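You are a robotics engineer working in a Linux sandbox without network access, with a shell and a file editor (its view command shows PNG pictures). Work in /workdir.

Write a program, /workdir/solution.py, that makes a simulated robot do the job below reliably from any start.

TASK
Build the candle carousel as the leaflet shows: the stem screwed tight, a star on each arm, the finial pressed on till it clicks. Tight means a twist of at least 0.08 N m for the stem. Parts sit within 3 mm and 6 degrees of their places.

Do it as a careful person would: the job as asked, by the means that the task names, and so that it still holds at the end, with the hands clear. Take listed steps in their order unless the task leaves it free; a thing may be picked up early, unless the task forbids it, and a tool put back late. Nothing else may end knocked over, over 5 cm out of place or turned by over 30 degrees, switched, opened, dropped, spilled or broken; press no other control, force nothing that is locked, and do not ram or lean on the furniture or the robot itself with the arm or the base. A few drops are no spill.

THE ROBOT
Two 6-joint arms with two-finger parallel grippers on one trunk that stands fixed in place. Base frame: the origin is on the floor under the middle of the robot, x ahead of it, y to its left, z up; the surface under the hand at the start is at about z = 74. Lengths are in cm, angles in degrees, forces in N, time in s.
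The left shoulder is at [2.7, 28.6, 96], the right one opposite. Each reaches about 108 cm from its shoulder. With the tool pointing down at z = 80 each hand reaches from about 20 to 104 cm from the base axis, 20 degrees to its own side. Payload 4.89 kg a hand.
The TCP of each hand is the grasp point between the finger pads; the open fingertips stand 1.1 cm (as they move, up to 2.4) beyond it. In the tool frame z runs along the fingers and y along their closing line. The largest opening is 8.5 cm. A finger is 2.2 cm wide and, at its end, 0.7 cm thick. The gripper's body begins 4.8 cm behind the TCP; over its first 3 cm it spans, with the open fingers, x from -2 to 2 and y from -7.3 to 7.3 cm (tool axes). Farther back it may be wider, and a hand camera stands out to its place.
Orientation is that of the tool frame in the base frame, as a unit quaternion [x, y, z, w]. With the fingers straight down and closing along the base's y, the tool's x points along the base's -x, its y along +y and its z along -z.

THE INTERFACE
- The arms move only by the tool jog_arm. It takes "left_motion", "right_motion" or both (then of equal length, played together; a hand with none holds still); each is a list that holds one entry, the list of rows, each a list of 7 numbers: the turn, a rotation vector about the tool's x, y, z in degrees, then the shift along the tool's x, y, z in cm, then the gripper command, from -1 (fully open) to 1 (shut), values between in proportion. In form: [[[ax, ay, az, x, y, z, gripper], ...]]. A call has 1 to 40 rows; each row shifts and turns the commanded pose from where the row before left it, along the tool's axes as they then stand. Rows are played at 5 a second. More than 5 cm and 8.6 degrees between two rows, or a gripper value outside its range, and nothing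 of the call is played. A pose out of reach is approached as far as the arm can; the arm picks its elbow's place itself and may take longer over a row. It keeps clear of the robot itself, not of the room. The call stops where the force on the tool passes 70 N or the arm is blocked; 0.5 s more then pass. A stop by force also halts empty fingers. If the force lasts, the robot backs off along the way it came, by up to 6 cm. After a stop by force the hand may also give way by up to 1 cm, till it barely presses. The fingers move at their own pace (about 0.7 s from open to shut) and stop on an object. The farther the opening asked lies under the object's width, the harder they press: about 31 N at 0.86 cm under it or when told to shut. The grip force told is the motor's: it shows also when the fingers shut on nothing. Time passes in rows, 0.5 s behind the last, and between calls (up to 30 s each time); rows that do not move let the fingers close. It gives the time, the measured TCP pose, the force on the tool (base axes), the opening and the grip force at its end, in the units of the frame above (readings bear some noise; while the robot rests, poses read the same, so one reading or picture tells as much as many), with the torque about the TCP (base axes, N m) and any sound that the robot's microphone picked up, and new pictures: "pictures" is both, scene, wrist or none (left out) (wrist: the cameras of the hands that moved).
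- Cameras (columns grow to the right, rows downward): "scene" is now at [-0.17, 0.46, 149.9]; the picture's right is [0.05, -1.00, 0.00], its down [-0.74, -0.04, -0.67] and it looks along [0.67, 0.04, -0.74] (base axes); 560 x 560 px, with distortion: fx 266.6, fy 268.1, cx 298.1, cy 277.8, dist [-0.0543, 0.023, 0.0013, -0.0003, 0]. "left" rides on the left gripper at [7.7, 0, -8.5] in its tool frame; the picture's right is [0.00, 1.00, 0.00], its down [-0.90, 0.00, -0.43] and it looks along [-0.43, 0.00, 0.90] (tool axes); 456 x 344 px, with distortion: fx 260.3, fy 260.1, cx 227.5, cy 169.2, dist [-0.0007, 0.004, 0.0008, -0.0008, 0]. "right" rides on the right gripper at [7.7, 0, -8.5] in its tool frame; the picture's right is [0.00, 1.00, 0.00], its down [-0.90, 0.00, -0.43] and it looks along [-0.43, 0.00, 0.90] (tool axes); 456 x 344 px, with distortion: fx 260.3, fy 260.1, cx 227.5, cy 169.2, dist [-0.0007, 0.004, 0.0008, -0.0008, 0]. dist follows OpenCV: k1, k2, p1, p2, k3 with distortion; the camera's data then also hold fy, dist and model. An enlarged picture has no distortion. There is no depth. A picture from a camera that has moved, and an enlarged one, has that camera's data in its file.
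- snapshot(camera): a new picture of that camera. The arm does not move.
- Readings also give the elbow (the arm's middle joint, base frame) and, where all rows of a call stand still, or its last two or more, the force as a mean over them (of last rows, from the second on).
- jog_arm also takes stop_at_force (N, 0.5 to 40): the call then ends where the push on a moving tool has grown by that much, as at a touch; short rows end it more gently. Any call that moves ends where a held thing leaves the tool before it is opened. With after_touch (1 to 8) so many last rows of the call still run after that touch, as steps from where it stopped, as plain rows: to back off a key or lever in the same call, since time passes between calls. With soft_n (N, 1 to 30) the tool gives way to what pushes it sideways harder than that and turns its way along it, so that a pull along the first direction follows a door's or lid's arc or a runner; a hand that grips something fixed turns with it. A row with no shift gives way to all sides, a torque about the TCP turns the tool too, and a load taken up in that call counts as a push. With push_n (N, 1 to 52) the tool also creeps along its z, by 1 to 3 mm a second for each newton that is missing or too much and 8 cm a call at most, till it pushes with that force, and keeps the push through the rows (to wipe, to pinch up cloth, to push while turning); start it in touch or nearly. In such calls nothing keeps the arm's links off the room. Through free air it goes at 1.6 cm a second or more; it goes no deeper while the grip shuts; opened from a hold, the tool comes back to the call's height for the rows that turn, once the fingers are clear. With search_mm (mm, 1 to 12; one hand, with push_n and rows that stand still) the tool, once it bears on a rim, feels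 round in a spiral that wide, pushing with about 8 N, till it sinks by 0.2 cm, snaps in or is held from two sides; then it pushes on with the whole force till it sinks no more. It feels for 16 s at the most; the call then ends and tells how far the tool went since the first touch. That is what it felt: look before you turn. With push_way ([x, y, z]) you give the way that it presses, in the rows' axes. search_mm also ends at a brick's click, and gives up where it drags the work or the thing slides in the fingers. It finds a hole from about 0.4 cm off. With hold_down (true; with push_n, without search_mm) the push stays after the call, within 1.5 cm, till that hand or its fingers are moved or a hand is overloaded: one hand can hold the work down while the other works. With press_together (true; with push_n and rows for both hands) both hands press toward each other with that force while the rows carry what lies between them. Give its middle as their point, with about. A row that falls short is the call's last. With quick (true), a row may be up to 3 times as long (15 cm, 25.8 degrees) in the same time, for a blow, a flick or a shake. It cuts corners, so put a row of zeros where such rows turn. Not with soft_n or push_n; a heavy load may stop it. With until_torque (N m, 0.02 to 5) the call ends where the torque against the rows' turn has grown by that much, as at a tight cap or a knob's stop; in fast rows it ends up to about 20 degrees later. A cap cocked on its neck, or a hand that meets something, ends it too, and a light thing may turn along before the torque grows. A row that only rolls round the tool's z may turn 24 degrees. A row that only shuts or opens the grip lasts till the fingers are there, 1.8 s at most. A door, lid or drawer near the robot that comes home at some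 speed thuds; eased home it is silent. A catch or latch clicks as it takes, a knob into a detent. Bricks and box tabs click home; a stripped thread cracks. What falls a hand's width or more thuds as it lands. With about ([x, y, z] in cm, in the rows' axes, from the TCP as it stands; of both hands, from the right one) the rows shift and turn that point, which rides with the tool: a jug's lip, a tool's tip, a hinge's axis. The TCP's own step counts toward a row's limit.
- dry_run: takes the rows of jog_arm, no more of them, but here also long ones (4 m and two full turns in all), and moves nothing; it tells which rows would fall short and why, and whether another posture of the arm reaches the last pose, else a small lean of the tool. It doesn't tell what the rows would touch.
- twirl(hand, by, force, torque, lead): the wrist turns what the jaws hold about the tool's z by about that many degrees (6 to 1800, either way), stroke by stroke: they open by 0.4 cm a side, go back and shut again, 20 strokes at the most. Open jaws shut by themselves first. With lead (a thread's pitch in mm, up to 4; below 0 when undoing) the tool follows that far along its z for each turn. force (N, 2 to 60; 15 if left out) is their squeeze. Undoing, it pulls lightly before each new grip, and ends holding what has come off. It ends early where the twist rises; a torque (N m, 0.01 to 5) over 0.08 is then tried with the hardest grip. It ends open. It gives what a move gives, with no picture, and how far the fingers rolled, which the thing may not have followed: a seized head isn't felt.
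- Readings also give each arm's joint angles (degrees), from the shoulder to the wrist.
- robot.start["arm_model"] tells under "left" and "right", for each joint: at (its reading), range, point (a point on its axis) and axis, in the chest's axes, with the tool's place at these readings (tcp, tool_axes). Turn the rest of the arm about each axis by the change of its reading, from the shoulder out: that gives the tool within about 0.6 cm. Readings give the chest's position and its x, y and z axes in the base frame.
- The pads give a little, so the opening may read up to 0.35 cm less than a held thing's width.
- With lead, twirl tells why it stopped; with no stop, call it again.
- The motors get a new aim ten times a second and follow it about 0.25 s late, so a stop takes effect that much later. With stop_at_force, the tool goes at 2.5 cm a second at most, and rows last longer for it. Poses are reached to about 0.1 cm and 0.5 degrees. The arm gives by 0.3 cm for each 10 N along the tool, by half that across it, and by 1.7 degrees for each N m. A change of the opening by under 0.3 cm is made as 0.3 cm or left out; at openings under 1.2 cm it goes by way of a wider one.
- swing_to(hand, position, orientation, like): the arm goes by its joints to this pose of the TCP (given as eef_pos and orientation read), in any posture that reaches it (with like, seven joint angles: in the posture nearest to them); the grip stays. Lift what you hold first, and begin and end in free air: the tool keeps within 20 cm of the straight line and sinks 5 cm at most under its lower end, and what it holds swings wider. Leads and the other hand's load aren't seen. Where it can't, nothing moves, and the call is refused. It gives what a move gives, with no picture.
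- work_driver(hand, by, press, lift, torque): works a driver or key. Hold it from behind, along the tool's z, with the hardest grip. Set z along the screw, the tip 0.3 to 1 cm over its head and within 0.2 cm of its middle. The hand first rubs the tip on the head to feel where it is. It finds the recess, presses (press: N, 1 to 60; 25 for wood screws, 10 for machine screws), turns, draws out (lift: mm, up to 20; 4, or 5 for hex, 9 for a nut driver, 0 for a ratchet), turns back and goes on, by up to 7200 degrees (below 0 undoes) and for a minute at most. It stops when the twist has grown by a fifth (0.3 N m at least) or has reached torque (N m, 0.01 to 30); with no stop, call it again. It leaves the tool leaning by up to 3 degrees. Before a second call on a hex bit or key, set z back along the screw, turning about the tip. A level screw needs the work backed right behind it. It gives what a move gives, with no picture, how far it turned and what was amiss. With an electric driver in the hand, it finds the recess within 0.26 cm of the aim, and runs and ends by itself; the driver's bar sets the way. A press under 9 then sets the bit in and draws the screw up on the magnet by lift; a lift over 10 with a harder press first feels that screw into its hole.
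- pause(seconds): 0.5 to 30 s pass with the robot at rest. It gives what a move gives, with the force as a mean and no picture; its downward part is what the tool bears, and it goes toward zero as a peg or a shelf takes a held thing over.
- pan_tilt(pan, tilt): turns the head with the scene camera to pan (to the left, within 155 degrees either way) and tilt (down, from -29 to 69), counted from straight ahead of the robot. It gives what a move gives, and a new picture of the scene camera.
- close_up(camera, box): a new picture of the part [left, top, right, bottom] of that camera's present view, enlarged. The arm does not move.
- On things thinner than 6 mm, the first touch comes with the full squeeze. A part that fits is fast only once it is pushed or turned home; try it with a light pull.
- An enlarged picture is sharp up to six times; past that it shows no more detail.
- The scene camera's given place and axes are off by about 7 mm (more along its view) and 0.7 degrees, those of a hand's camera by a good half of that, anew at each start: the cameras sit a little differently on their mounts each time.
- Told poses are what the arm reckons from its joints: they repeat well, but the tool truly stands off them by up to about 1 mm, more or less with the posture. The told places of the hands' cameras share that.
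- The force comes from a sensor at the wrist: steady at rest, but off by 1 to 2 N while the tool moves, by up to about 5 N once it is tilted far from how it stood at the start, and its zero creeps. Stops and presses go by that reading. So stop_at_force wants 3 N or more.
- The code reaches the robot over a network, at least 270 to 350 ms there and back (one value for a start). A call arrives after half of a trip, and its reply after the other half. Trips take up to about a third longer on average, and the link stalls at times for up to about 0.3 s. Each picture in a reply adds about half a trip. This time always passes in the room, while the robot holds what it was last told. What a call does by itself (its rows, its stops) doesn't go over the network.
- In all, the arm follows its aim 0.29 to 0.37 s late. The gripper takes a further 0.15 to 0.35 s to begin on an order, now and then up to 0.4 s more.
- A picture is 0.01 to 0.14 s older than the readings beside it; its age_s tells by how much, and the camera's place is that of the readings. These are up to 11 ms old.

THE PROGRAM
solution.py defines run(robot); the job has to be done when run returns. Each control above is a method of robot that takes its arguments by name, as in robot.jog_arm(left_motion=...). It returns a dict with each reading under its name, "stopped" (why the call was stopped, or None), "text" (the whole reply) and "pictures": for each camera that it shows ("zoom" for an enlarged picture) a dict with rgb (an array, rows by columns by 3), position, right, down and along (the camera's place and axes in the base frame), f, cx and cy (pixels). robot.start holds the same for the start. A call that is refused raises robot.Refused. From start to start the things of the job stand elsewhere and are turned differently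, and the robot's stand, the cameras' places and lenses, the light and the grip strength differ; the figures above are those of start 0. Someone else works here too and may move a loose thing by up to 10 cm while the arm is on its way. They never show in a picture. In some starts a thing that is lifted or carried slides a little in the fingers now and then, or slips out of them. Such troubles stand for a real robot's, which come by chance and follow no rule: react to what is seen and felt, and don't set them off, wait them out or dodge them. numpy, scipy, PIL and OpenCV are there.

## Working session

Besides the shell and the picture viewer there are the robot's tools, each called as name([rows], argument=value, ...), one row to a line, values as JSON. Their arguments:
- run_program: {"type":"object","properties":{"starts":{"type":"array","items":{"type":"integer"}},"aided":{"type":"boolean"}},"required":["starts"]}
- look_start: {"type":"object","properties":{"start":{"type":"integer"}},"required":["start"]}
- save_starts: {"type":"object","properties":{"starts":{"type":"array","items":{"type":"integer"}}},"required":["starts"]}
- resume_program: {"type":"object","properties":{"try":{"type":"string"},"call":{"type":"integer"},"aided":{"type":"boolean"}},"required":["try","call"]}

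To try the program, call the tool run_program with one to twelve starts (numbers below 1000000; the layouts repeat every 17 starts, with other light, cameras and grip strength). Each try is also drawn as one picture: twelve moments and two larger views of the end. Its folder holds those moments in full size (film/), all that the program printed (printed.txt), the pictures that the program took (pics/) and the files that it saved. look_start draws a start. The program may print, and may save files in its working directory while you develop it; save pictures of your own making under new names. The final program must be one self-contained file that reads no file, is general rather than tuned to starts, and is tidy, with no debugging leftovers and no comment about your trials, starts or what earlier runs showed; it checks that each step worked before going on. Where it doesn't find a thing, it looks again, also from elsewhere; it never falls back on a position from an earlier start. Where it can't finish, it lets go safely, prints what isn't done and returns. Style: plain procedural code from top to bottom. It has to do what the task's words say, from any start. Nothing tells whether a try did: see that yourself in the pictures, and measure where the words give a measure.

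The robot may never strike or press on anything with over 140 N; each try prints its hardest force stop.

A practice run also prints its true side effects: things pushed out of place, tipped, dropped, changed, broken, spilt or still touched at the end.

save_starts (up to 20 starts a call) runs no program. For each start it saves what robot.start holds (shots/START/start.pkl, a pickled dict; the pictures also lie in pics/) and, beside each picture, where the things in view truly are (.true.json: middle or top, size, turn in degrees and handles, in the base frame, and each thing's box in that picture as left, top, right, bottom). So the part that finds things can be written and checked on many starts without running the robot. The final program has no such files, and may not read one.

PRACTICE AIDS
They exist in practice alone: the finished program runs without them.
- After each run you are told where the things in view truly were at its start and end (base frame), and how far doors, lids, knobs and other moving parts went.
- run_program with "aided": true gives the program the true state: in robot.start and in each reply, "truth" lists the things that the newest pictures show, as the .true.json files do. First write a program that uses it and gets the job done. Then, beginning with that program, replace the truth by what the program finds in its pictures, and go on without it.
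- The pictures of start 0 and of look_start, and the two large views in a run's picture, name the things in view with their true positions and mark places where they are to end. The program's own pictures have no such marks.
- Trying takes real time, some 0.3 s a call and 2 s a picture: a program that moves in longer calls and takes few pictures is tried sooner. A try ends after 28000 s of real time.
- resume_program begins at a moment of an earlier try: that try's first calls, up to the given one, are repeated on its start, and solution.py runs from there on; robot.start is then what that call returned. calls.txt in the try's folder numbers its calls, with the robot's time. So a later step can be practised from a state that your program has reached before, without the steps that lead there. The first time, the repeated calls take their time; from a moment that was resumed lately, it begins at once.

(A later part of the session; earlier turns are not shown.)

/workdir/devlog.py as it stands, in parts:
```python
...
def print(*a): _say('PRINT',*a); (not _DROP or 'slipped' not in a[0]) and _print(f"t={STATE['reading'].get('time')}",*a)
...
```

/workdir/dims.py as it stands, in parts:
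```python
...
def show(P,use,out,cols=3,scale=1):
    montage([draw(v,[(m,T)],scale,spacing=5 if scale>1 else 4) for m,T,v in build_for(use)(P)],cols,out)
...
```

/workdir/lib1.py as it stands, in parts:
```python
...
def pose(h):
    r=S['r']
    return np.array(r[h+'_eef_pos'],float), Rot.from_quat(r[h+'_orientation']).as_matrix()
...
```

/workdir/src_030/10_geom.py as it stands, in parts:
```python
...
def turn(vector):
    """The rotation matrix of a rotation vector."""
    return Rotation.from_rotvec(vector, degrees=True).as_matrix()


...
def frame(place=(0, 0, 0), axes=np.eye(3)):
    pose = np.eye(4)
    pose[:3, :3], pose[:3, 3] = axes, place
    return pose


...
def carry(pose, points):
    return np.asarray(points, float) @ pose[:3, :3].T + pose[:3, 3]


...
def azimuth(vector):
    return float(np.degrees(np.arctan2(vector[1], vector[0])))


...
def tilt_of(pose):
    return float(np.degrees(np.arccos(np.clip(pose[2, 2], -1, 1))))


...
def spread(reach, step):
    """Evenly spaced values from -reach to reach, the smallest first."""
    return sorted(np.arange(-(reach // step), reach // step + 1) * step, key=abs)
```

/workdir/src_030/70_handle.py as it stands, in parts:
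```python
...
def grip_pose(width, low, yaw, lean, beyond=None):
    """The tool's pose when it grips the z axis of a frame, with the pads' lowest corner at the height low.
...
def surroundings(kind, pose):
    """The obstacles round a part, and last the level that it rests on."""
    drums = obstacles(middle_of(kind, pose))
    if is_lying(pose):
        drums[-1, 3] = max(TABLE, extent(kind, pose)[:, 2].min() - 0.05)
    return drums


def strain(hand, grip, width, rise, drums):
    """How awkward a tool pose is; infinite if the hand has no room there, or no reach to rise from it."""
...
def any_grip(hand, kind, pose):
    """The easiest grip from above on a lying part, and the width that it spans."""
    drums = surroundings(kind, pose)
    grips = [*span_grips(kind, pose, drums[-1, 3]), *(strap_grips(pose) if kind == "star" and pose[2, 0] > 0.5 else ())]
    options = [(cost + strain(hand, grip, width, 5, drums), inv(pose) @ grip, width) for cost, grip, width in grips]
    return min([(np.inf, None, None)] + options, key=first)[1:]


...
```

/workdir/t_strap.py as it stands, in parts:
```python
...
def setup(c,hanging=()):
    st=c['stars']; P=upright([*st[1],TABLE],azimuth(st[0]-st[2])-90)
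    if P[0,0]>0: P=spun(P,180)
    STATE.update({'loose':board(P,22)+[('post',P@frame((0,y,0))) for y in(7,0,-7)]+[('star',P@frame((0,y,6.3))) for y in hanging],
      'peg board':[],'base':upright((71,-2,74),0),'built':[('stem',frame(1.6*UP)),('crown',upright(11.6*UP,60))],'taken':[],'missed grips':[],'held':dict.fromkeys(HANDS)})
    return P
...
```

```bash
cd /workdir && cat > t_grip.py <<'E'
import glob,pickle,numpy as np,re
rows=[]
def rel(T):
    d={t['name']:t for t in T}
    if 'stem' in d and 'carousel base' in d: return d['stem']['yaw']-d['carousel base']['yaw'], d['carousel base']['yaw'], d['stem']['foot_top_z'][0]
for f in sorted(glob.glob('runs/02[45]_start*/rec.pkl')+glob.glob('runs/030*/rec.pkl')):
    R=pickle.load(open(f,'rb'))
    c=R['calls']; idx=[i for i,x in enumerate(c) if x[0]=='twirl']
    if not idx: continue
    g=c[idx[0]-1][2]['left_grip_force']
    pre=[rel(c[i][2]['truth']) for i in range(idx[0]-12,idx[0]) if c[i][0]=='close_up']
    post=[rel(c[i][2]['truth']) for i in range(idx[-1]+1,idx[-1]+6) if c[i][0]=='close_up']
    pre=[p for p in pre if p]; post=[p for p in post if p]
    rolled=[float(re.search(r"rolled: ([\d.-]+)",c[i][2]['text']).group(1)) for i in idx]
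    rows.append((g,f[5:16],[round(p[0]%360) for p in pre],round(post[0][0]%360),round((pre[-1][0]-post[0][0])%360),post[0][1]-pre[-1][1],rolled))
for r in sorted(rows): print(r)
E
python3 t_grip.py; grep -n twirl runs/025_start35/calls.txt
```

```text
(20.7, '024_start35', [250, 250, 250, 250], 250, 0, 0.0, [1060.0, 218.0])
(20.8, '025_start35', [249, 249, 249, 249], 249, 0, 0.0, [1060.0, 182.0])
(21.9, '024_start34', [253, 252, 252, 252], 252, 0, 0.0, [1040.0, 188.0])
(23.4, '024_start42', [230, 230, 230, 230], 230, 0, 0.0, [1040.0, 284.0])
(23.9, '024_start43', [279, 279, 279, 279], 279, 0, 0.0, [1050.0, 67.0])
(24.7, '030_start75', [309, 309, 309, 309], 309, 0, 0.0, [1050.0, 18.0])
(24.8, '030_start83', [242, 242, 242, 242], 244, 358, 0.0, [1050.0, 330.0])
(24.9, '030_start80', [240, 240, 240, 240], 240, 0, 0.0, [1050.0, 19.0])
(25.3, '030_start78', [295, 295, 295, 295], 296, 359, 0.0, [1040.0, 46.0])
(25.4, '024_start44', [295, 295, 295, 295], 295, 0, 0.0, [1060.0, 27.0])
(25.4, '030_start85', [14, 14, 14, 14], 14, 0, 0.0, [1050.0, 39.0])
(25.9, '030_start84', [242, 242, 242, 242], 242, 0, 0.0, [1060.0, 402.0])
(26.4, '025_start53', [258, 258, 258, 258], 258, 0, 0.0, [1060.0, 7.0])
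(26.9, '025_start46', [239, 239, 239, 239], 239, 0, 0.0, [1060.0, 34.0])
(27.7, '024_start41', [309, 309, 309, 309], 308, 1, 0.0, [1050.0, 458.0, 182.0])
(30.3, '030_start81', [228, 228, 228, 228], 228, 0, 0.0, [1050.0, 36.0])
(31.4, '030_start86', [249, 249, 249, 249], 249, 0, 0.0, [1060.0, 9.0])
(31.5, '030_start76', [246, 246, 246, 246], 246, 0, 0.0, [1060.0, 8.0])
(31.8, '024_start39', [249, 249, 249, 249], 249, 0, 0.0, [1050.0, 19.0])
(32.0, '030_start77', [283, 283, 283, 283], 283, 0, 0.0, [1060.0, 8.0])
(33.5, '025_start49', [227, 227, 227, 227], 227, 0, 0.0, [1050.0, 18.0])
(33.7, '025_start37', [266, 266, 266, 266], 266, 0, 0.0, [1060.0, 9.0])
(34.0, '024_start37', [266, 266, 266, 266], 266, 0, 0.0, [1050.0, 19.0])
(34.8, '024_start40', [233, 233, 233, 233], 234, 359, 0.0, [1050.0, 19.0])
(35.8, '025_start54', [265, 265, 265, 265], 265, 0, 0.0, [1060.0, 26.0])
(37.5, '024_start45', [214, 214, 214, 214], 213, 1, 0.0, [1050.0, 18.0])
(38.0, '025_start51', [253, 253, 253, 253], 253, 0, 0.0, [1050.0, 19.0])
(38.8, '025_start47', [231, 231, 231, 231], 233, 358, 0.0, [1050.0, 20.0])
(39.6, '025_start50', [241, 241, 241, 241], 243, 358, 0.0, [1060.0, 9.0])
(39.7, '030_start82', [247, 247, 247, 247], 248, 359, 0.0, [1050.0, 18.0])
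(42.8, '024_start36', [246, 246, 246, 246], 249, 357, 0.0, [1060.0, 8.0])
(43.6, '024_start38', [246, 246, 246, 246], 246, 0, 0.0, [1060.0, 8.0])
(44.1, '025_start38', [245, 245, 245, 245], 246, 359, 0.0, [1060.0, 8.0])
(44.1, '025_start52', [249, 249, 249, 249], 249, 0, 0.0, [1060.0, 9.0])
(44.8, '025_start48', [246, 246, 246, 246], 247, 359, 0.0, [1050.0, 18.0])
(44.8, '030_start79', [214, 214, 214, 214], 216, 358, 0.0, [1050.0, 19.0])
120:120 278.9 s twirl
121:121 316.6 s twirl
```

```bash
cd /workdir && cat > solution.py <<'E'
import numpy as np
def run(robot):
    def roll(a, g):
        return robot.jog_arm(left_motion=[[[0, 0, a, 0, 0, 0, g]]])
    def mean(n):
        v = [robot.pause(seconds=0.5)["left_torque"][2] for _ in range(n)]
        return f"{np.mean(v):.3f}+-{np.std(v)/np.sqrt(n):.3f}"
    def yaw():
        d = {t["name"]: t["yaw"] for t in robot.snapshot(camera="left")["truth"]}
        return d.get("stem"), d.get("carousel base")
    loose = 1 - 2 * 2.45 / 8.5
    print("open", mean(16), yaw())
    print("grip", roll(0, 1)["left_grip_force"], mean(8))
    for k in range(5):
        r = roll(3, 1)
        print("fwd", 3 * k + 3, r["left_torque"][2], r["left_wrist_force"], mean(8))
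    print(yaw())
    roll(0, loose)
    print("open", mean(16), yaw())
    print("grip", roll(0, 1)["left_grip_force"], mean(8))
    for k in range(8):
        r = roll(-1.5, 1)
        print("back", 1.5 * k + 1.5, r["left_torque"][2], r["left_wrist_force"], mean(8), yaw())
E
```

```text
(no output)
```

resume_program(try="025_start35", call=121, aided=true)

```text
start 35: the program ran to its end; ended at 544 s after 179 calls; force stops 0; side effects: cc stem is still touched; picture: runs/034_start35/film.png
truly, at the start (base frame, cm): carousel base middle [87.9, -5.3, 75.3], turned -94.0 degrees; red tea light middle [72.3, -13.8, 74.7], turned 173.0 degrees; red tea light middle [85.0, -19.1, 74.7], turned -149.0 degrees; red tea light middle [83.7, -28.7, 74.7], turned 175.0 degrees; three-armed crown middle [89.6, 23.5, 76.1], turned -111.0 degrees; star charm middle [94.5, -18.7, 78.9], turned 180.0 degrees; star charm middle [94.5, -25.7, 78.9], turned 180.0 degrees; star charm middle [94.4, -32.7, 78.9], turned 180.0 degrees; fan wheel middle [95.3, 34.1, 76.4], turned -111.0 degrees; stem middle [87.5, 13.6, 82.7], turned 159.0 degrees; finial middle [94.0, -41.4, 75.3], turned -171.0 degrees
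truly, at the end (base frame, cm): carousel base middle [71.2, -2.2, 75.3], turned -94.0 degrees; red tea light middle [68.8, -5.8, 75.6], turned -177.0 degrees; red tea light middle [75.6, -2.5, 75.6], turned -124.0 degrees; red tea light middle [69.3, 1.8, 75.6], turned 155.0 degrees; three-armed crown middle [89.6, 23.5, 76.1], turned -111.0 degrees; star charm middle [94.5, -18.7, 78.9], turned 180.0 degrees; star charm middle [94.5, -25.7, 78.9], turned 180.0 degrees; star charm middle [94.4, -32.7, 78.9], turned 180.0 degrees; fan wheel middle [95.3, 34.1, 76.4], turned -111.0 degrees; stem middle [71.2, -2.2, 83.2], turned 156.0 degrees; finial middle [94.0, -41.4, 75.3], turned -171.0 degrees; peg board middle [91.4, 23.9, 75.4], turned -111.0 degrees; star stand middle [94.6, -25.7, 77.6], turned -90.0 degrees; leaflet middle [111.7, -15.0, 87.3], turned -85.0 degrees
open 0.007+-0.001 (155.0, -94.0)
grip 20.7 0.009+-0.001
fwd 3 0.09 [-0.1, 0.7, -0.4] 0.031+-0.004
fwd 6 0.09 [0.0, 0.0, -0.2] 0.050+-0.003
fwd 9 0.12 [0.2, 0.4, -0.5] 0.046+-0.008
fwd 12 0.14 [0.5, 0.4, 0.2] 0.096+-0.005
fwd 15 0.14 [0.0, 0.6, -0.4] 0.096+-0.006
(155.0, -94.0)
open 0.021+-0.001 (155.0, -94.0)
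grip 21.0 0.022+-0.002
back 1.5 -0.08 [0.4, -0.2, -0.7] -0.021+-0.006 (155.0, -94.0)
back 3.0 -0.07 [-0.1, 0.0, -0.4] -0.028+-0.005 (155.0, -94.0)
back 4.5 -0.09 [0.2, 0.1, -0.6] -0.028+-0.012 (155.0, -94.0)
back 6.0 -0.09 [-0.1, -0.3, -0.6] -0.025+-0.008 (155.0, -94.0)
back 7.5 -0.11 [-0.4, 0.0, -0.4] -0.044+-0.009 (155.0, -94.0)
back 9.0 -0.11 [0.5, 0.1, -0.9] -0.053+-0.013 (155.0, -94.0)
back 10.5 -0.13 [0.5, 0.0, -0.3] -0.080+-0.006 (155.0, -94.0)
back 12.0 -0.14 [0.1, 0.4, -0.5] -0.070+-0.007 (156.0, -94.0)
```

```bash
cd /workdir && cp old/solution_031.py solution.py; sed -n 280,325p runs/031_start88/calls.txt | tr '\n' ';'; cat > t_pics.py <<'E'
import sys,cv2,numpy as np,glob
run=sys.argv[1]; ims=[]
for n in sys.argv[2:]:
    f=glob.glob(f'runs/{run}/pics/{int(n):03d}_*.png')[0]; im=cv2.imread(f); im=cv2.resize(im,(456,344)); cv2.putText(im,n,(5,20),0,0.7,(0,255,255),2); ims.append(im)
while len(ims)%3: ims.append(0*ims[0])
cv2.imwrite('v/show.png',np.vstack([np.hstack(ims[i:i+3]) for i in range(0,len(ims),3)]))
E
python3 t_pics.py 031_start88 288 301 303 305 308 310 312 314 321
```

```text
280 905.3 s jog_arm;281 905.6 s close_up;282 908.0 s jog_arm;283 908.3 s close_up;284 910.6 s jog_arm;285 910.9 s close_up;286 914.2 s jog_arm;287 914.5 s snapshot;288 914.9 s snapshot;289 920.0 s jog_arm;290 920.3 s close_up;291 922.6 s jog_arm;292 922.9 s close_up;293 925.2 s jog_arm;294 925.5 s close_up;295 929.0 s jog_arm;296 929.3 s snapshot;297 929.8 s snapshot;298 934.2 s jog_arm;299 934.5 s close_up;300 936.8 s jog_arm;301 937.0 s close_up;302 939.4 s jog_arm;303 939.7 s close_up;304 942.4 s jog_arm;305 942.7 s snapshot;306 943.1 s snapshot;307 947.0 s jog_arm;308 947.3 s close_up;309 949.9 s jog_arm;310 950.2 s close_up;311 952.4 s jog_arm;312 952.6 s close_up;313 955.7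 s jog_arm;314 957.0 s jog_arm;315 958.4 s jog_arm;316 958.6 s snapshot;317 959.1 s snapshot;318 964.8 s jog_arm;319 965.0 s close_up;320 973.3 s jog_arm;321 973.6 s close_up;322 983.9 s jog_arm;323 984.2 s close_up;324 992.4 s jog_arm;325 992.7 s close_up;
```

View /workdir/v/show.png

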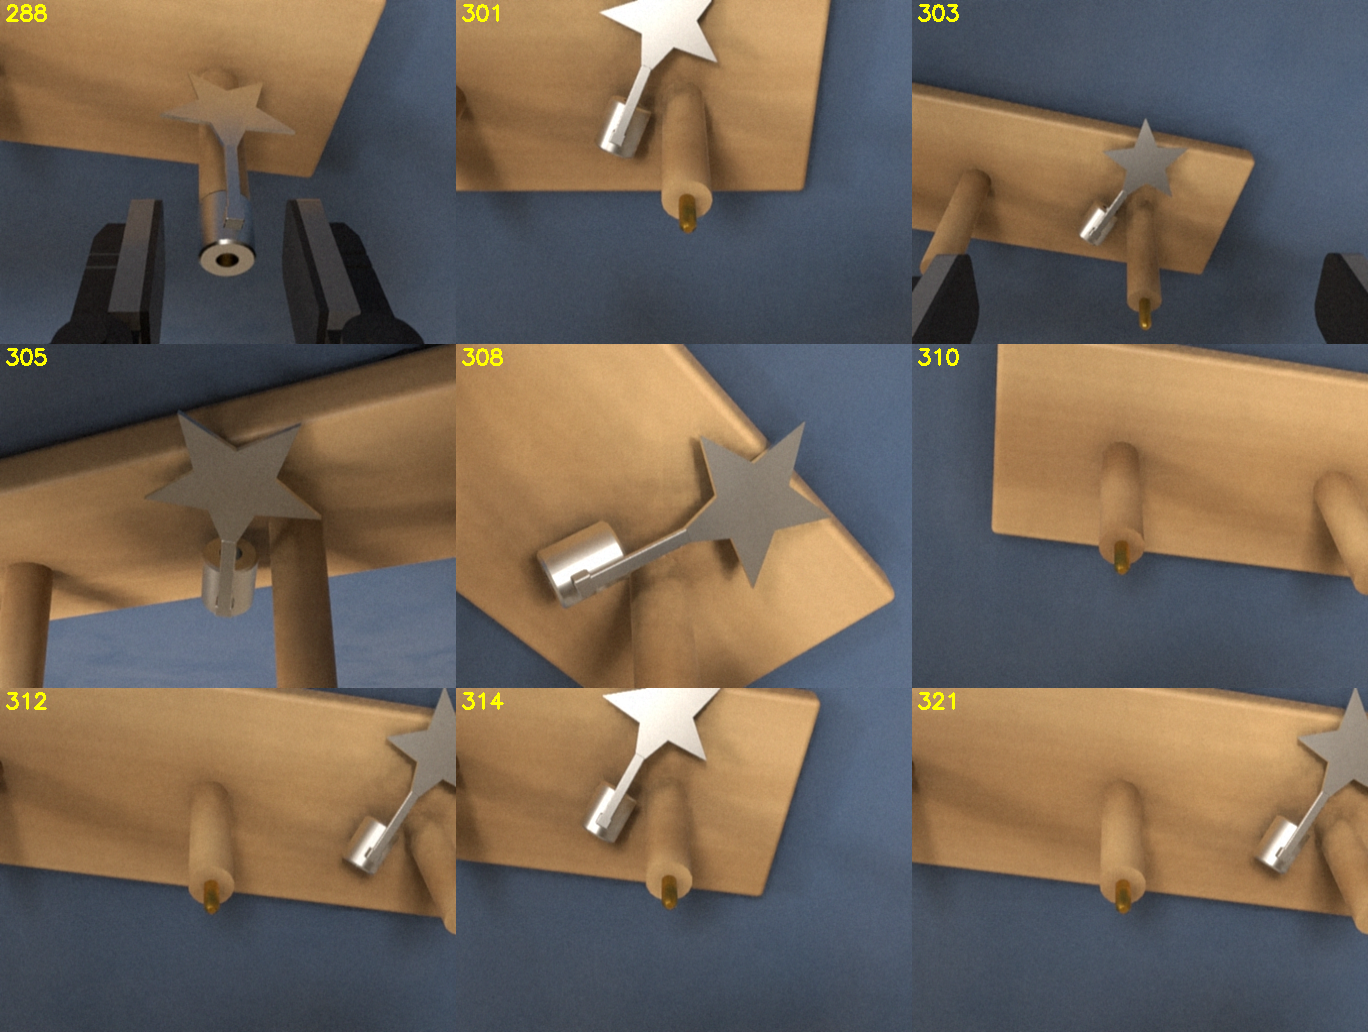

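```bash
cd /workdir && grep -n -A12 "w 3.4" runs/02[6-9]*/log.txt | cut -c1-220 | head -70; cat t_cases.py; cat t_strap.py; cat t_nat.py | head -30
```

```text
runs/029_start69/log.txt:245:[285|678.2] is_seated star False d (29.71 -23.98 -5.59) tilt 0.1 dyaw 3.4
runs/029_start69/log.txt-246-[285|678.2] choose_grasp star att (0 -14 5 19) lean 15
runs/029_start69/log.txt-247-[285|678.2] choose_hand right
runs/029_start69/log.txt-248-[288|683.4]    sight star 0.59 (94.63 -25.77 80.21) yaw -180.0 tilt 0.2 d (0.02 -0.03 -0.05) (-0.0 0.0 0.2) 0.2s
runs/029_start69/log.txt-249-[288|683.4] home_in miss (0.045 0.011 0.011)
runs/029_start69/log.txt-250-[289|685.7] set_fingers 0.0 -> 1.15 F(0.1 1.8 0.5)
runs/029_start69/log.txt-251-[293|694.2] set_fingers 0.0 -> 0.0 F(0.2 0.8 0.4)
runs/029_start69/log.txt-252-[293|694.2] FORCED DROP star travel 1 (87.88 -23.28 85.59) yaw -160.6 tilt 164.6
runs/029_start69/log.txt-253-[294|695.8] set_fingers 2.1 -> 2.21 F(0.1 0.8 0.5)
runs/029_start69/log.txt-254-[295|697.6] PRINT Setback: the star slipped out of the fingers.
runs/029_start69/log.txt-255-[300|703.0] changed_places (87.6 -28.4) (82.4 6.4) (100.0 3.6) (88.8 -32.8) (101.6 -52.0)
runs/029_start69/log.txt-256-[300|703.0] survey sta(94.2 -32.6) sta(94.4 -25.6) sta(94.6 -18.6) bas(71.2 -2.4) fan(95.6 33.2) fin(94.0 -41.6)
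runs/029_start69/log.txt-257-[302|707.3]    recognise star 0.62 (88.48 -31.00 74.73) yaw 53.1 tilt 92.3 d (0.12 -0.11 -0.39) (-0.7 -0.2 103.9) 0.5s
--
runs/029_start69/log.txt:280:[312|735.3] is_seated star False d (29.73 -16.98 -5.60) tilt 0.1 dyaw 3.4
runs/029_start69/log.txt-281-[312|735.3] choose_grasp star att (5 -15 4 14) lean 15
runs/029_start69/log.txt-282-[312|735.3] choose_hand right
runs/029_start69/log.txt-283-[315|740.1]    sight star 0.56 (94.64 -18.78 80.22) yaw 180.0 tilt 0.1 d (0.02 -0.04 -0.02) (-0.0 0.0 0.2) 0.3s
runs/029_start69/log.txt-284-[316|742.3] home_in miss (-0.019 0.049 -0.052)
runs/029_start69/log.txt-285-[317|743.9] set_fingers 0.0 -> 1.15 F(-0.7 1.2 -0.2)
runs/029_start69/log.txt-286-[321|755.1]    sight crown 0.55 (71.26 -2.21 85.56) yaw 56.3 tilt 3.3 d (0.03 0.02 -0.02) (0.3 0.1 -0.1) 0.5s
runs/029_start69/log.txt-287-[322|755.1]    measure_load star 0.61 (66.16 -6.09 92.55) yaw 175.1 tilt 0.3 d (0.07 -0.03 -0.03) (0.2 -0.1 -1.2) 0.6s
runs/029_start69/log.txt-288-[322|755.1]    measure_load star 0.61 (66.13 -6.10 92.58) yaw 175.1 tilt 0.2 d (0.04 -0.04 -0.01) (0.1 0.1 -1.1) 0.5s
runs/029_start69/log.txt-289-[328|768.0] home_in miss (0.015 0.028 -0.027)
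runs/029_start69/log.txt-290-[329|772.5]     jog_arm r (64.58 -1.84 88.57) F (0.9 1.0 1.6) gap 1.15 stopped in row 18 (right hand): the force on the tool changed by as much as was asked; the 
runs/029_start69/log.txt-291-[330|772.5]    measure_load star 0.54 (64.95 -1.75 85.72) yaw 175.5 tilt 0.4 d (-0.01 -0.00 -0.00) (0.2 -0.1 -0.4) 0.5s
runs/029_start69/log.txt-292-[330|772.5]    measure_load star 0.54 (64.95 -1.75 85.72) yaw 175.6 tilt 0.4 d (-0.00 -0.00 -0.00) (0.2 -0.1 -0.3) 0.4s
"""dev: collect lying-star poses near the stand -> cases.pkl"""
from ld import *
import re
cases=[]
for d in sorted(glob.glob('/workdir/runs/02[0-9]_start*')+glob.glob('/workdir/runs/03[0-9]_start*')):
    try: L=open(d+'/log.txt').read().split('\n')
    except Exception: continue
    rec=None; stars=None
    for i,l in enumerate(L):
        if '] survey' in l:
            s=re.findall(r'sta\((\S+) (\S+)\)',l)
            if len(s)>=3: stars=np.array(s[:3],float)
        m=re.match(r'\[(\d+)\|.*\] search_place \((\S+) (\S+) (\S+)\) yaw \S+ tilt (\S+)',l)
        if m and 'search_place star' in L[i-1] and stars is not None and float(m.group(5))>25:
            p=np.array(m.group(2,3,4),float)
            if np.min(norm(stars-p[:2],axis=1))>8.5: continue
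            if any(c['run']==d[-11:] and norm(c['pose'][:3,3]-p)<0.5 for c in cases): continue
            rec=rec or pickle.load(open(d+'/rec.pkl','rb'))
            f=[f for f in rec['fits'] if f['call']==int(m.group(1)) and f['by']=='search_place'][-1]
            pose=f['pose'].copy(); pose[:3,3]=p
            cases.append(dict(run=d[-11:],call=int(m.group(1)),pose=pose,stars=stars))
pickle.dump(cases,open('cases.pkl','wb')); print(len(cases))
from ld import *
def setup(c,hanging=()):
    st=c['stars']; P=upright([*st[1],TABLE],azimuth(st[0]-st[2])-90)
    if P[0,0]>0: P=spun(P,180)
    STATE.update({'loose':board(P,22)+[('post',P@frame((0,y,0))) for y in(7,0,-7)]+[('star',P@frame((0,y,6.3))) for y in hanging],
      'peg board':[],'base':upright((71,-2,74),0),'built':[('stem',frame(1.6*UP)),('crown',upright(11.6*UP,60))],'taken':[],'missed grips':[],'held':dict.fromkeys(HANDS)})
    return P
if __name__=='__main__':
  for c in pickle.load(open('cases.pkl','rb')):
    P=setup(c); pose=c['pose']; rel=inv(P)@pose; t=time.time()
    h=choose_hand('star',pose,pin_seat(0))[0]
    g,w=any_grip('right','star',pose)
    print(c['run'],c['call'],'rel',carry(rel,(0,0,.7)),'axis',round(azimuth(rel[:3,2])),'tilt',round(tilt_of(pose)),'up',round(pose[2,0],2),'|',h,w,'' if g is None else attitude('right',pose@g).round(),f'{time.time()-t:.1f}s')
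import re,glob
for f in sorted(glob.glob('runs/*/log.txt')):
    L=open(f).read().split('\n')
    for i,l in enumerate(L):
        if 'slipped out' not in l: continue
        prev=L[max(0,i-5):i]
        if any('FORCED' in p for p in prev): continue
        j=[p for p in prev if 'jog_arm' in p and 'gap 0' in p]
        g=[p for p in L[:i] if re.search(r'set_fingers 0.0 -> [1-9]',p)]
        t=lambda s: float(s.split('|')[1].split(']')[0])
        try: print(f.split('/')[1],l.split('the ')[1][:6],f"dt {t(j[0])-t(g[-1]):.0f}",re.search(r'\([^)]*\)',j[0]).group(0),re.search(r'row \d+',j[0]).group(0))
        except Exception: print(f.split('/')[1],l.split('the ')[1][:6],'?')
```

```bash
cd /workdir && grep -n -A9 "any_grip star att.*w 3.4" runs/0[2]*/log.txt | cut -c1-200 | head -60; echo; python3 t_nat.py | tail -60; python3 t_cases.py && python3 t_strap.py
```

```text
runs/020_start3/log.txt:1395:[449|1158.1] any_grip star att (-39 18 42 -63) w 3.4 at (0.02 1.08 -3.93)
runs/020_start3/log.txt-1396-[449|1158.1] choose_grasp star none
runs/020_start3/log.txt-1397-[449|1158.1] choose_grasp star none
runs/020_start3/log.txt-1398-[449|1158.1] choose_grasp star none
runs/020_start3/log.txt-1399-[449|1158.1] choose_grasp star none
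runs/020_start3/log.txt-1400-[449|1158.1] choose_grasp star none
runs/020_start3/log.txt-1401-[449|1158.1] choose_grasp star none
runs/020_start3/log.txt-1402-[449|1158.1] choose_grasp star none
runs/020_start3/log.txt-1403-[449|1158.1] choose_grasp star none
runs/020_start3/log.txt-1404-[449|1158.1] choose_grasp star none

015_start11 star s dt 6 (78.52 -15.76 93.91) row 17
015_start6 star s dt 6 (80.74 -7.30 95.75) row 14
015_start9 stem s dt 2 (95.04 11.05 88.63) row 5
016_start6 stem s dt 4 (76.09 3.07 89.83) row 6
018_start4 tea li dt 52 (66.59 0.76 82.78) row 2
018_start4 fan sl dt 2 (85.41 32.74 81.58) row 6
018_start4 finial dt 8 (76.22 -15.95 83.68) row 28
018_start7 crown  dt 2 (91.64 23.63 80.92) row 6
018_start8 star s dt 2 (95.46 -36.62 85.73) row 6
019_start26 crown  dt 6 (82.19 10.61 80.82) row 12
019_start26 crown  dt 2 (84.27 12.73 78.81) row 4
019_start28 star s dt 13 (83.74 -18.38 85.61) row 36
019_start28 star s dt 9 (75.92 -19.00 84.25) row 25
020_start4 star s dt 6 (86.74 -24.89 85.68) row 6
020_start4 star s dt 473 (64.70 -1.56 96.73) row 11
020_start4 fan sl dt 6 (79.45 18.26 81.60) row 13
020_start5 star s dt 2 (63.36 7.18 80.29) row 3
020_start8 finial dt 8 (75.92 -17.22 79.78) row 23
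020_start8 finial dt 5 (79.19 -14.22 81.14) row 7
021_start1 stem s dt 10 (69.07 -0.90 85.54) row 37
021_start1 stem s dt 7 (68.86 -0.98 82.95) row 24
021_start1 stem s dt 5 (68.63 -0.21 84.34) row 11
021_start11 star s dt 7 (80.27 -21.88 85.61) row 12
021_start13 star s dt 15 (79.36 -12.29 85.58) row 6
021_start14 star s dt 11 (81.95 -16.25 80.95) row 39
021_start15 base s ?
021_start6 stem s dt 10 (71.59 3.08 83.24) row 32
021_start6 stem s dt 15 (68.53 1.06 85.00) row 12
021_start6 stem s dt 10 (70.18 2.90 83.96) row 34
022_start1 stem s dt 13 (67.28 1.22 88.83) row 3
022_start2 stem s dt 8 (71.97 -5.74 85.56) row 25
022_start2 stem s dt 20 (65.05 -3.17 87.62) row 7
022_start2 stem s dt 2 (60.00 -11.62 78.49) row 4
022_start7 stem s dt 31 (69.48 -2.76 84.85) row 28
022_start8 stem s dt 14 (69.32 -0.08 86.78) row 7
024_start34 base s ?
024_start34 finial dt 5 (76.36 -27.22 78.51) row 11
024_start36 tea li dt 8 (68.71 1.70 81.15) row 25
024_start36 finial dt 8 (73.02 -15.53 82.84) row 24
024_start39 crown  dt 2 (77.01 20.65 80.90) row 6
024_start41 star s dt 2 (94.14 -35.49 85.58) row 6
024_start41 finial dt 4 (84.38 -33.21 78.69) row 9
025_start48 base s ?
025_start54 star s dt 4 (88.78 -40.50 85.61) row 4
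026_start56 star s dt 4 (87.41 -31.30 77.76) row 10
026_start57 star s dt 2 (94.36 -35.69 85.30) row 5
028_start63 crown  dt 10 (73.51 2.93 92.80) row 33
029_start69 stem s dt 2 (87.26 13.61 88.70) row 5
029_start72 star s dt 2 (94.84 -29.34 85.68) row 6
029_start72 star s dt 70 (69.83 -22.26 79.42) row 25
029_start72 star s dt 268 (90.60 -31.64 83.96) row 5
030_start77 star s dt 11 (84.99 -13.38 85.70) row 31
030_start77 star s dt 5 (71.07 -22.98 78.74) row 6
030_start78 fan sl dt 5 (72.73 24.60 81.55) row 7
030_start78 fan sl dt 2 (73.26 27.80 81.66) row 6
030_start84 star s dt 11 (88.01 -13.81 85.67) row 31
030_start85 stem s dt 4 (77.16 6.09 88.91) row 7
40
/020_start8 751 rel [-3.69 10.09 -0.84] axis 89 tilt 89 up 0.49 | None None  0.1s
021_start14 236 rel [ 5.87 -9.33  0.99] axis -80 tilt 91 up -1.0 | right 1.24 [ 14.   6. -45.  82.] 0.6s
024_start35 306 rel [-1.39 -5.33  8.98] axis 99 tilt 92 up -0.63 | None None  0.1s
024_start37 237 rel [-2.94 10.78  4.53] axis 89 tilt 86 up -0.46 | right 1.24 [-15.   0.  15. -89.] 1.6s
025_start54 176 rel [-1.17  9.6   1.86] axis 146 tilt 78 up 0.9 | None 1.24 [-10.   0.   0. -38.] 0.5s
026_start56 362 rel [ 4.75 -0.97  0.81] axis 130 tilt 71 up 0.95 | None 0.28 [ 11. -26. -37. -51.] 0.5s
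026_start56 382 rel [5.12 0.72 0.71] axis 72 tilt 82 up 0.82 | None 0.28 [ -8. -35.  24.  87.] 0.5s
026_start56 518 rel [4.82 1.3  0.68] axis 75 tilt 85 up 0.79 | None 0.28 [-10. -37.  29. -90.] 0.5s
026_start56 537 rel [4.45 2.39 0.77] axis -91 tilt 102 up 0.6 | None None  0.3s
026_start56 574 rel [4.44 2.51 0.75] axis 89 tilt 78 up 0.9 | None 0.28 [-10. -16.  27. -74.] 0.5s
026_start56 595 rel [ 3.84 -4.8   1.86] axis -117 tilt 87 up -0.9 | None 1.24 [ 2.  0.  0. 63.] 0.2s
026_start56 719 rel [4.34 2.16 0.71] axis -85 tilt 102 up -0.71 | None None  0.2s
026_start57 282 rel [  2.85 -14.82   0.94] axis -163 tilt 93 up -1.0 | None 1.24 [ 5.  0.  0. 17.] 0.2s
026_start59 301 rel [ 5.47 -2.62  0.79] axis 168 tilt 71 up 0.95 | None 1.24 [  2.   0.   0. -28.] 0.5s
026_start62 282 rel [4.24 3.24 0.62] axis 75 tilt 86 up 0.77 | None 0.28 [ 11. -20. -51.  63.] 0.4s
028_start63 237 rel [8.08 0.54 0.79] axis -66 tilt 72 up 0.95 | right 1.24 [ -1.  -0.   0. -55.] 2.1s
028_start63 299 rel [-0.92  2.01  1.87] axis 137 tilt 76 up 0.94 | None None  0.3s
028_start64 169 rel [ 1.03 -1.36  1.8 ] axis -103 tilt 81 up 0.91 | None None  0.4s
028_start64 232 rel [ 8.77 -8.4   0.94] axis 3 tilt 91 up -1.0 | right 1.24 [2. 0. 0. 7.] 0.6s
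028_start64 324 rel [-5.2   3.7   0.62] axis -139 tilt 89 up 1.0 | None None  0.3s
028_start64 334 rel [-6.13  4.2   0.72] axis -131 tilt 106 up 0.08 | None 1.24 [-12. -13.  27.  64.] 0.1s
028_start64 344 rel [-7.    5.18  0.94] axis -97 tilt 93 up -1.0 | None None  0.1s
028_start65 265 rel [ 0.86 -2.75  2.01] axis -154 tilt 59 up 0.85 | None 0.28 [  3. -11. -19.  12.] 0.3s
028_start66 181 rel [8.58 5.88 1.01] axis -6 tilt 92 up -1.0 | right 1.24 [-6. -0.  0. -2.] 0.6s
028_start67 203 rel [ 5.62 11.27  0.89] axis 143 tilt 93 up -1.0 | None 1.24 [-11.  12.  10. -39.] 0.2s
028_start67 359 rel [ 1.58 -2.27  1.94] axis -158 tilt 74 up 0.38 | None None  0.1s
028_start68 185 rel [0.23 5.62 2.1 ] axis 176 tilt 64 up 0.9 | None 0.28 [ -2. -11.   3.   4.] 0.3s
028_start68 205 rel [0.64 5.41 2.14] axis -169 tilt 58 up 0.84 | None 0.28 [-0. -8. -1. 15.] 0.4s
028_start68 296 rel [ 2.39 -9.27  2.07] axis -133 tilt 61 up 0.87 | None 0.28 [ 14. -13. -14.  26.] 0.5s
029_start69 233 rel [1.3  5.76 2.13] axis 170 tilt 55 up 0.82 | None 0.28 [-2.  0.  0. -6.] 0.3s
029_start69 306 rel [5.84 6.25 0.94] axis 94 tilt 92 up -1.0 | None None  0.2s
029_start71 178 rel [ 1.61 -1.01  1.92] axis -90 tilt 80 up 0.91 | None 0.28 [-17. -41.  45.  85.] 0.4s
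029_start72 191 rel [-0.09  5.4   2.07] axis -170 tilt 63 up 0.89 | None 0.28 [ -3. -12.  -2.  10.] 0.3s
029_start72 232 rel [ 0.89 -1.69  2.08] axis 172 tilt 58 up 0.84 | None 0.28 [ 0. -8.  2. -8.] 0.3s
029_start72 385 rel [0.22 5.35 2.07] axis -164 tilt 61 up 0.87 | None 0.28 [ -2. -15.  -4.  10.] 0.3s
029_start72 401 rel [1.08 5.02 2.06] axis -168 tilt 59 up 0.85 | None 0.28 [ -1. -17.  -4.  10.] 0.3s
029_start73 174 rel [ 4.27 12.91  0.94] axis 122 tilt 93 up -1.0 | right 1.24 [  0. -29. -36. -47.] 0.6s
029_start73 243 rel [ 4.75 12.    0.95] axis 122 tilt 93 up -1.0 | None 1.24 [-16.  24.  19. -37.] 0.2s
029_start74 225 rel [ 5.77 -9.44  1.01] axis -101 tilt 93 up -1.0 | None 1.24 [-12.   6.  45. -81.] 0.2s
030_start77 213 rel [  4.59 -11.94   0.75] axis 124 tilt 78 up 0.92 | None 1.24 [  5.   7.  13. -61.] 0.5s
```

```bash
cd /workdir && cat ld.py; grep -n -A8 "^SPANS" src_027pre/20_shapes.py; cat > t_plate.py <<'E'
from t_strap import *
def plate_grips(pose):
    for depth, flip, lean, aside in product((0.6,0.45,0.3), (0,180), spread(60,15), spread(0.6,0.3)):
        plate = pose @ frame((0.92, 0, -2.16), turn([0, 90, 0]))
        yield (8 + abs(lean)/45 + abs(aside) - 5*depth, plate @ frame((aside,0,0)) @ grip_pose(3.42,-depth,flip,lean), 3.42,(depth,flip,lean,aside))
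for c in pickle.load(open('cases.pkl','rb')):
    P=setup(c); pose=c['pose']; rel=inv(P)@pose
    if pose[2,0]<0.3: continue
    g,w=any_grip('right','star',pose)
    dr=surroundings('star',pose)
    o=min(((k+strain('right',G,W,5,dr),i) for k,G,W,i in plate_grips(pose)),key=first)
    print(c['run'],c['call'],'rel',carry(rel,(0,0,.7)).round(1),'axis',round(azimuth(rel[:3,2])),'tilt',round(tilt_of(pose)),'up',round(pose[2,0],2),'|',w,'| tips',carry(rel,[(0.92,1.71,-2.16),(0.92,-1.71,-2.16)]).round(1).tolist(),round(o[0],1),o[1] if o[0]<99 else '', 'floor',round(dr[-1,3]-74,2))
E
python3 t_plate.py
```

```text
"""dev: load the sources into this namespace"""
import glob,pickle,sys,time
from mont import montage
exec('\n'.join(open(f).read() for f in sorted(glob.glob('/workdir/src/*.py'))))
np.set_printoptions(precision=2,suppress=True,linewidth=170)
class Fake:
    class Refused(Exception): pass
    def __init__(s,rec,k=0): s.start=rec['start']; s.calls=rec['calls']; s.k=k
    def __getattr__(s,name):
        def f(**a):
            c=s.calls[s.k]; s.k+=1
            assert c[0]==name,(s.k,c[0],name)
            return c[2]
        return f
def draw(view,items,scale=1,gain=1.3,flip=True,spacing=4):
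    im=cv2.convertScaleAbs(view['rgb'][:,:,::-1],alpha=gain)
    im=cv2.resize(im,None,fx=scale,fy=scale,interpolation=cv2.INTER_CUBIC)
    for k,(m,T) in enumerate(items):
        _,px,n=outline(m,T,view,spacing)
        for p in px:
            q=((p+0.5)*scale-0.5).round().astype(int)
            im[q[1]:q[1]+(2 if scale>1 else 1),q[0]:q[0]+(2 if scale>1 else 1)]=[(0,255,0),(255,0,255),(255,255,0)][k%3]
    return im[::-1,::-1].copy() if flip else im
NAMES={'carousel base':'base','red tea light':'tea light','three-armed crown':'crown','star charm':'star','fan wheel':'fan','stem':'stem','finial':'finial'}
def true_pose(t):
    k=NAMES.get(t['name']); c=np.array(t['centre'],float); y=t['yaw']; z=t['foot_top_z'][0]
    if k=='crown': return k,upright([*(c+1.6*heading(y+90))[:2],z],y+270)
    if k=='star': return k,upright([*(c-0.2*heading(y))[:2],t['foot_top_z'][1]-1.4],y)
    return k,upright([c[0],c[1],z],y+90)
126:SPANS = {"tea light": [((0, 0, 0.75), 0, 3.8, 0), ((0, 0, 0.75), 90, 1.5, 2)],
127-         "stem": [((0, 0, level), 0, 1.5, level / 4) for level in range(3, 10)],
128-         "star": [((0, 0, 0.7), 0, 1.24, 0), ((0.5, 0, -1.4), 90, 5.6, 2.5), ((0.92, 0, -2.16), 0, 3.42, 6)],
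129-         "finial": [((0, 0, 0.9), 0, 1.46, 0), ((0, 0, 1.3), 90, 2.6, 2)]}
130-
131-
132-def board(pose, length):
133-    """A board that runs along the y of a pose, as two rows of small round pieces."""
134-    along = np.linspace(-1, 1, 11) * (length / 2 - 1.6)
/020_start8 751 rel [-3.7 10.1 -0.8] axis 89 tilt 89 up 0.49 | None | tips [[-3.7, 7.2, 1.1], [-5.4, 7.3, -1.9]] inf  floor 0.0
025_start54 176 rel [-1.2  9.6  1.9] axis 146 tilt 78 up 0.9 | 1.24 | tips [[2.3, 9.6, 1.4], [0.7, 6.9, 2.7]] inf  floor 1.1
026_start56 362 rel [ 4.8 -1.   0.8] axis 130 tilt 71 up 0.95 | 0.28 | tips [[8.0, -2.2, 0.8], [5.4, -4.4, 0.8]] 9.1 (0.3, 180, np.int64(-45), np.float64(-0.3)) floor 0.0
026_start56 382 rel [5.1 0.7 0.7] axis 72 tilt 82 up 0.82 | 0.28 | tips [[6.1, -2.5, 0.1], [3.3, -1.9, 2.0]] inf  floor 0.0
026_start56 518 rel [4.8 1.3 0.7] axis 75 tilt 85 up 0.79 | 0.28 | tips [[5.9, -1.9, 0.1], [3.3, -1.4, 2.2]] inf  floor 0.0
026_start56 537 rel [4.5 2.4 0.8] axis -91 tilt 102 up 0.6 | None | tips [[2.7, 5.4, 0.6], [4.8, 4.8, 3.2]] inf  floor 0.0
026_start56 574 rel [4.4 2.5 0.7] axis 89 tilt 78 up 0.9 | 0.28 | tips [[6.3, -0.4, 0.3], [3.2, -0.6, 1.6]] inf  floor 0.0
026_start59 301 rel [ 5.5 -2.6  0.8] axis 168 tilt 71 up 0.95 | 1.24 | tips [[8.8, -1.6, 0.8], [8.0, -4.9, 0.8]] 5.7 (0.6, 180, np.int64(-15), np.float64(0.0)) floor 0.0
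026_start62 282 rel [4.2 3.2 0.6] axis 75 tilt 86 up 0.77 | 0.28 | tips [[5.3, 0.0, 0.1], [2.8, 0.6, 2.2]] inf  floor 0.0
028_start63 237 rel [8.1 0.5 0.8] axis -66 tilt 72 up 0.95 | 1.24 | tips [[5.3, 2.6, 0.8], [8.4, 4.0, 0.7]] 7.6 (0.6, 0, np.int64(60), np.float64(-0.6)) floor 0.0
028_start63 299 rel [-0.9  2.   1.9] axis 137 tilt 76 up 0.94 | None | tips [[2.3, 0.9, 2.4], [-0.1, -1.3, 1.6]] inf  floor 1.07
028_start64 169 rel [ 1.  -1.4  1.8] axis -103 tilt 81 up 0.91 | None | tips [[0.5, 1.9, 2.8], [3.6, 1.0, 1.5]] inf  floor 1.07
028_start64 324 rel [-5.2  3.7  0.6] axis -139 tilt 89 up 1.0 | None | tips [[-4.1, 6.9, 1.5], [-1.9, 4.3, 1.5]] inf  floor 0.0
028_start65 265 rel [ 0.9 -2.8  2. ] axis -154 tilt 59 up 0.85 | 0.28 | tips [[2.9, -0.0, 1.6], [4.2, -3.2, 1.1]] inf  floor 0.12
028_start67 359 rel [ 1.6 -2.3  1.9] axis -158 tilt 74 up 0.38 | None | tips [[4.7, -1.2, 3.0], [4.4, -2.8, 0.0]] inf  floor 0.0
028_start68 185 rel [0.2 5.6 2.1] axis 176 tilt 64 up 0.9 | 0.28 | tips [[3.3, 7.1, 1.6], [3.1, 3.7, 1.7]] 6.9 (0.3, 180, np.int64(-15), np.float64(0.0)) floor 0.68
028_start68 205 rel [0.6 5.4 2.1] axis -169 tilt 58 up 0.84 | 0.28 | tips [[3.3, 7.6, 1.5], [3.8, 4.2, 1.3]] 7.7 (0.3, 180, np.int64(-15), np.float64(-0.6)) floor 0.21
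028_start68 296 rel [ 2.4 -9.3  2.1] axis -133 tilt 61 up 0.87 | 0.28 | tips [[3.3, -6.0, 1.6], [5.7, -8.4, 1.3]] 8.0 (0.3, 180, np.int64(-15), np.float64(-0.3)) floor 0.33
029_start69 233 rel [1.3 5.8 2.1] axis 170 tilt 55 up 0.82 | 0.28 | tips [[4.4, 7.0, 1.3], [3.8, 3.6, 1.3]] 7.2 (0.3, 180, np.int64(-15), np.float64(-0.3)) floor 0.06
029_start71 178 rel [ 1.6 -1.   1.9] axis -90 tilt 80 up 0.91 | 0.28 | tips [[0.4, 2.1, 2.9], [3.5, 1.9, 1.6]] inf  floor 1.19
029_start72 191 rel [-0.1  5.4  2.1] axis -170 tilt 63 up 0.89 | 0.28 | tips [[2.6, 7.5, 1.7], [3.1, 4.1, 1.5]] 8.8 (0.3, 180, np.int64(-15), np.float64(-0.6)) floor 0.58
029_start72 232 rel [ 0.9 -1.7  2.1] axis 172 tilt 58 up 0.84 | 0.28 | tips [[4.0, -0.3, 1.2], [3.6, -3.7, 1.4]] 7.2 (0.3, 180, np.int64(15), np.float64(0.3)) floor 0.15
029_start72 385 rel [0.2 5.3 2.1] axis -164 tilt 61 up 0.87 | 0.28 | tips [[2.7, 7.7, 1.7], [3.4, 4.4, 1.3]] 11.2 (0.3, 180, np.int64(-30), np.float64(-0.6)) floor 0.32
029_start72 401 rel [1.1 5.  2.1] axis -168 tilt 59 up 0.85 | 0.28 | tips [[3.7, 7.2, 1.5], [4.2, 3.8, 1.2]] 7.3 (0.3, 180, np.int64(15), np.float64(0.3)) floor 0.14
030_start77 213 rel [  4.6 -11.9   0.8] axis 124 tilt 78 up 0.92 | 1.24 | tips [[7.4, -13.8, 1.6], [4.6, -15.4, 0.4]] inf  floor 0.0
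```

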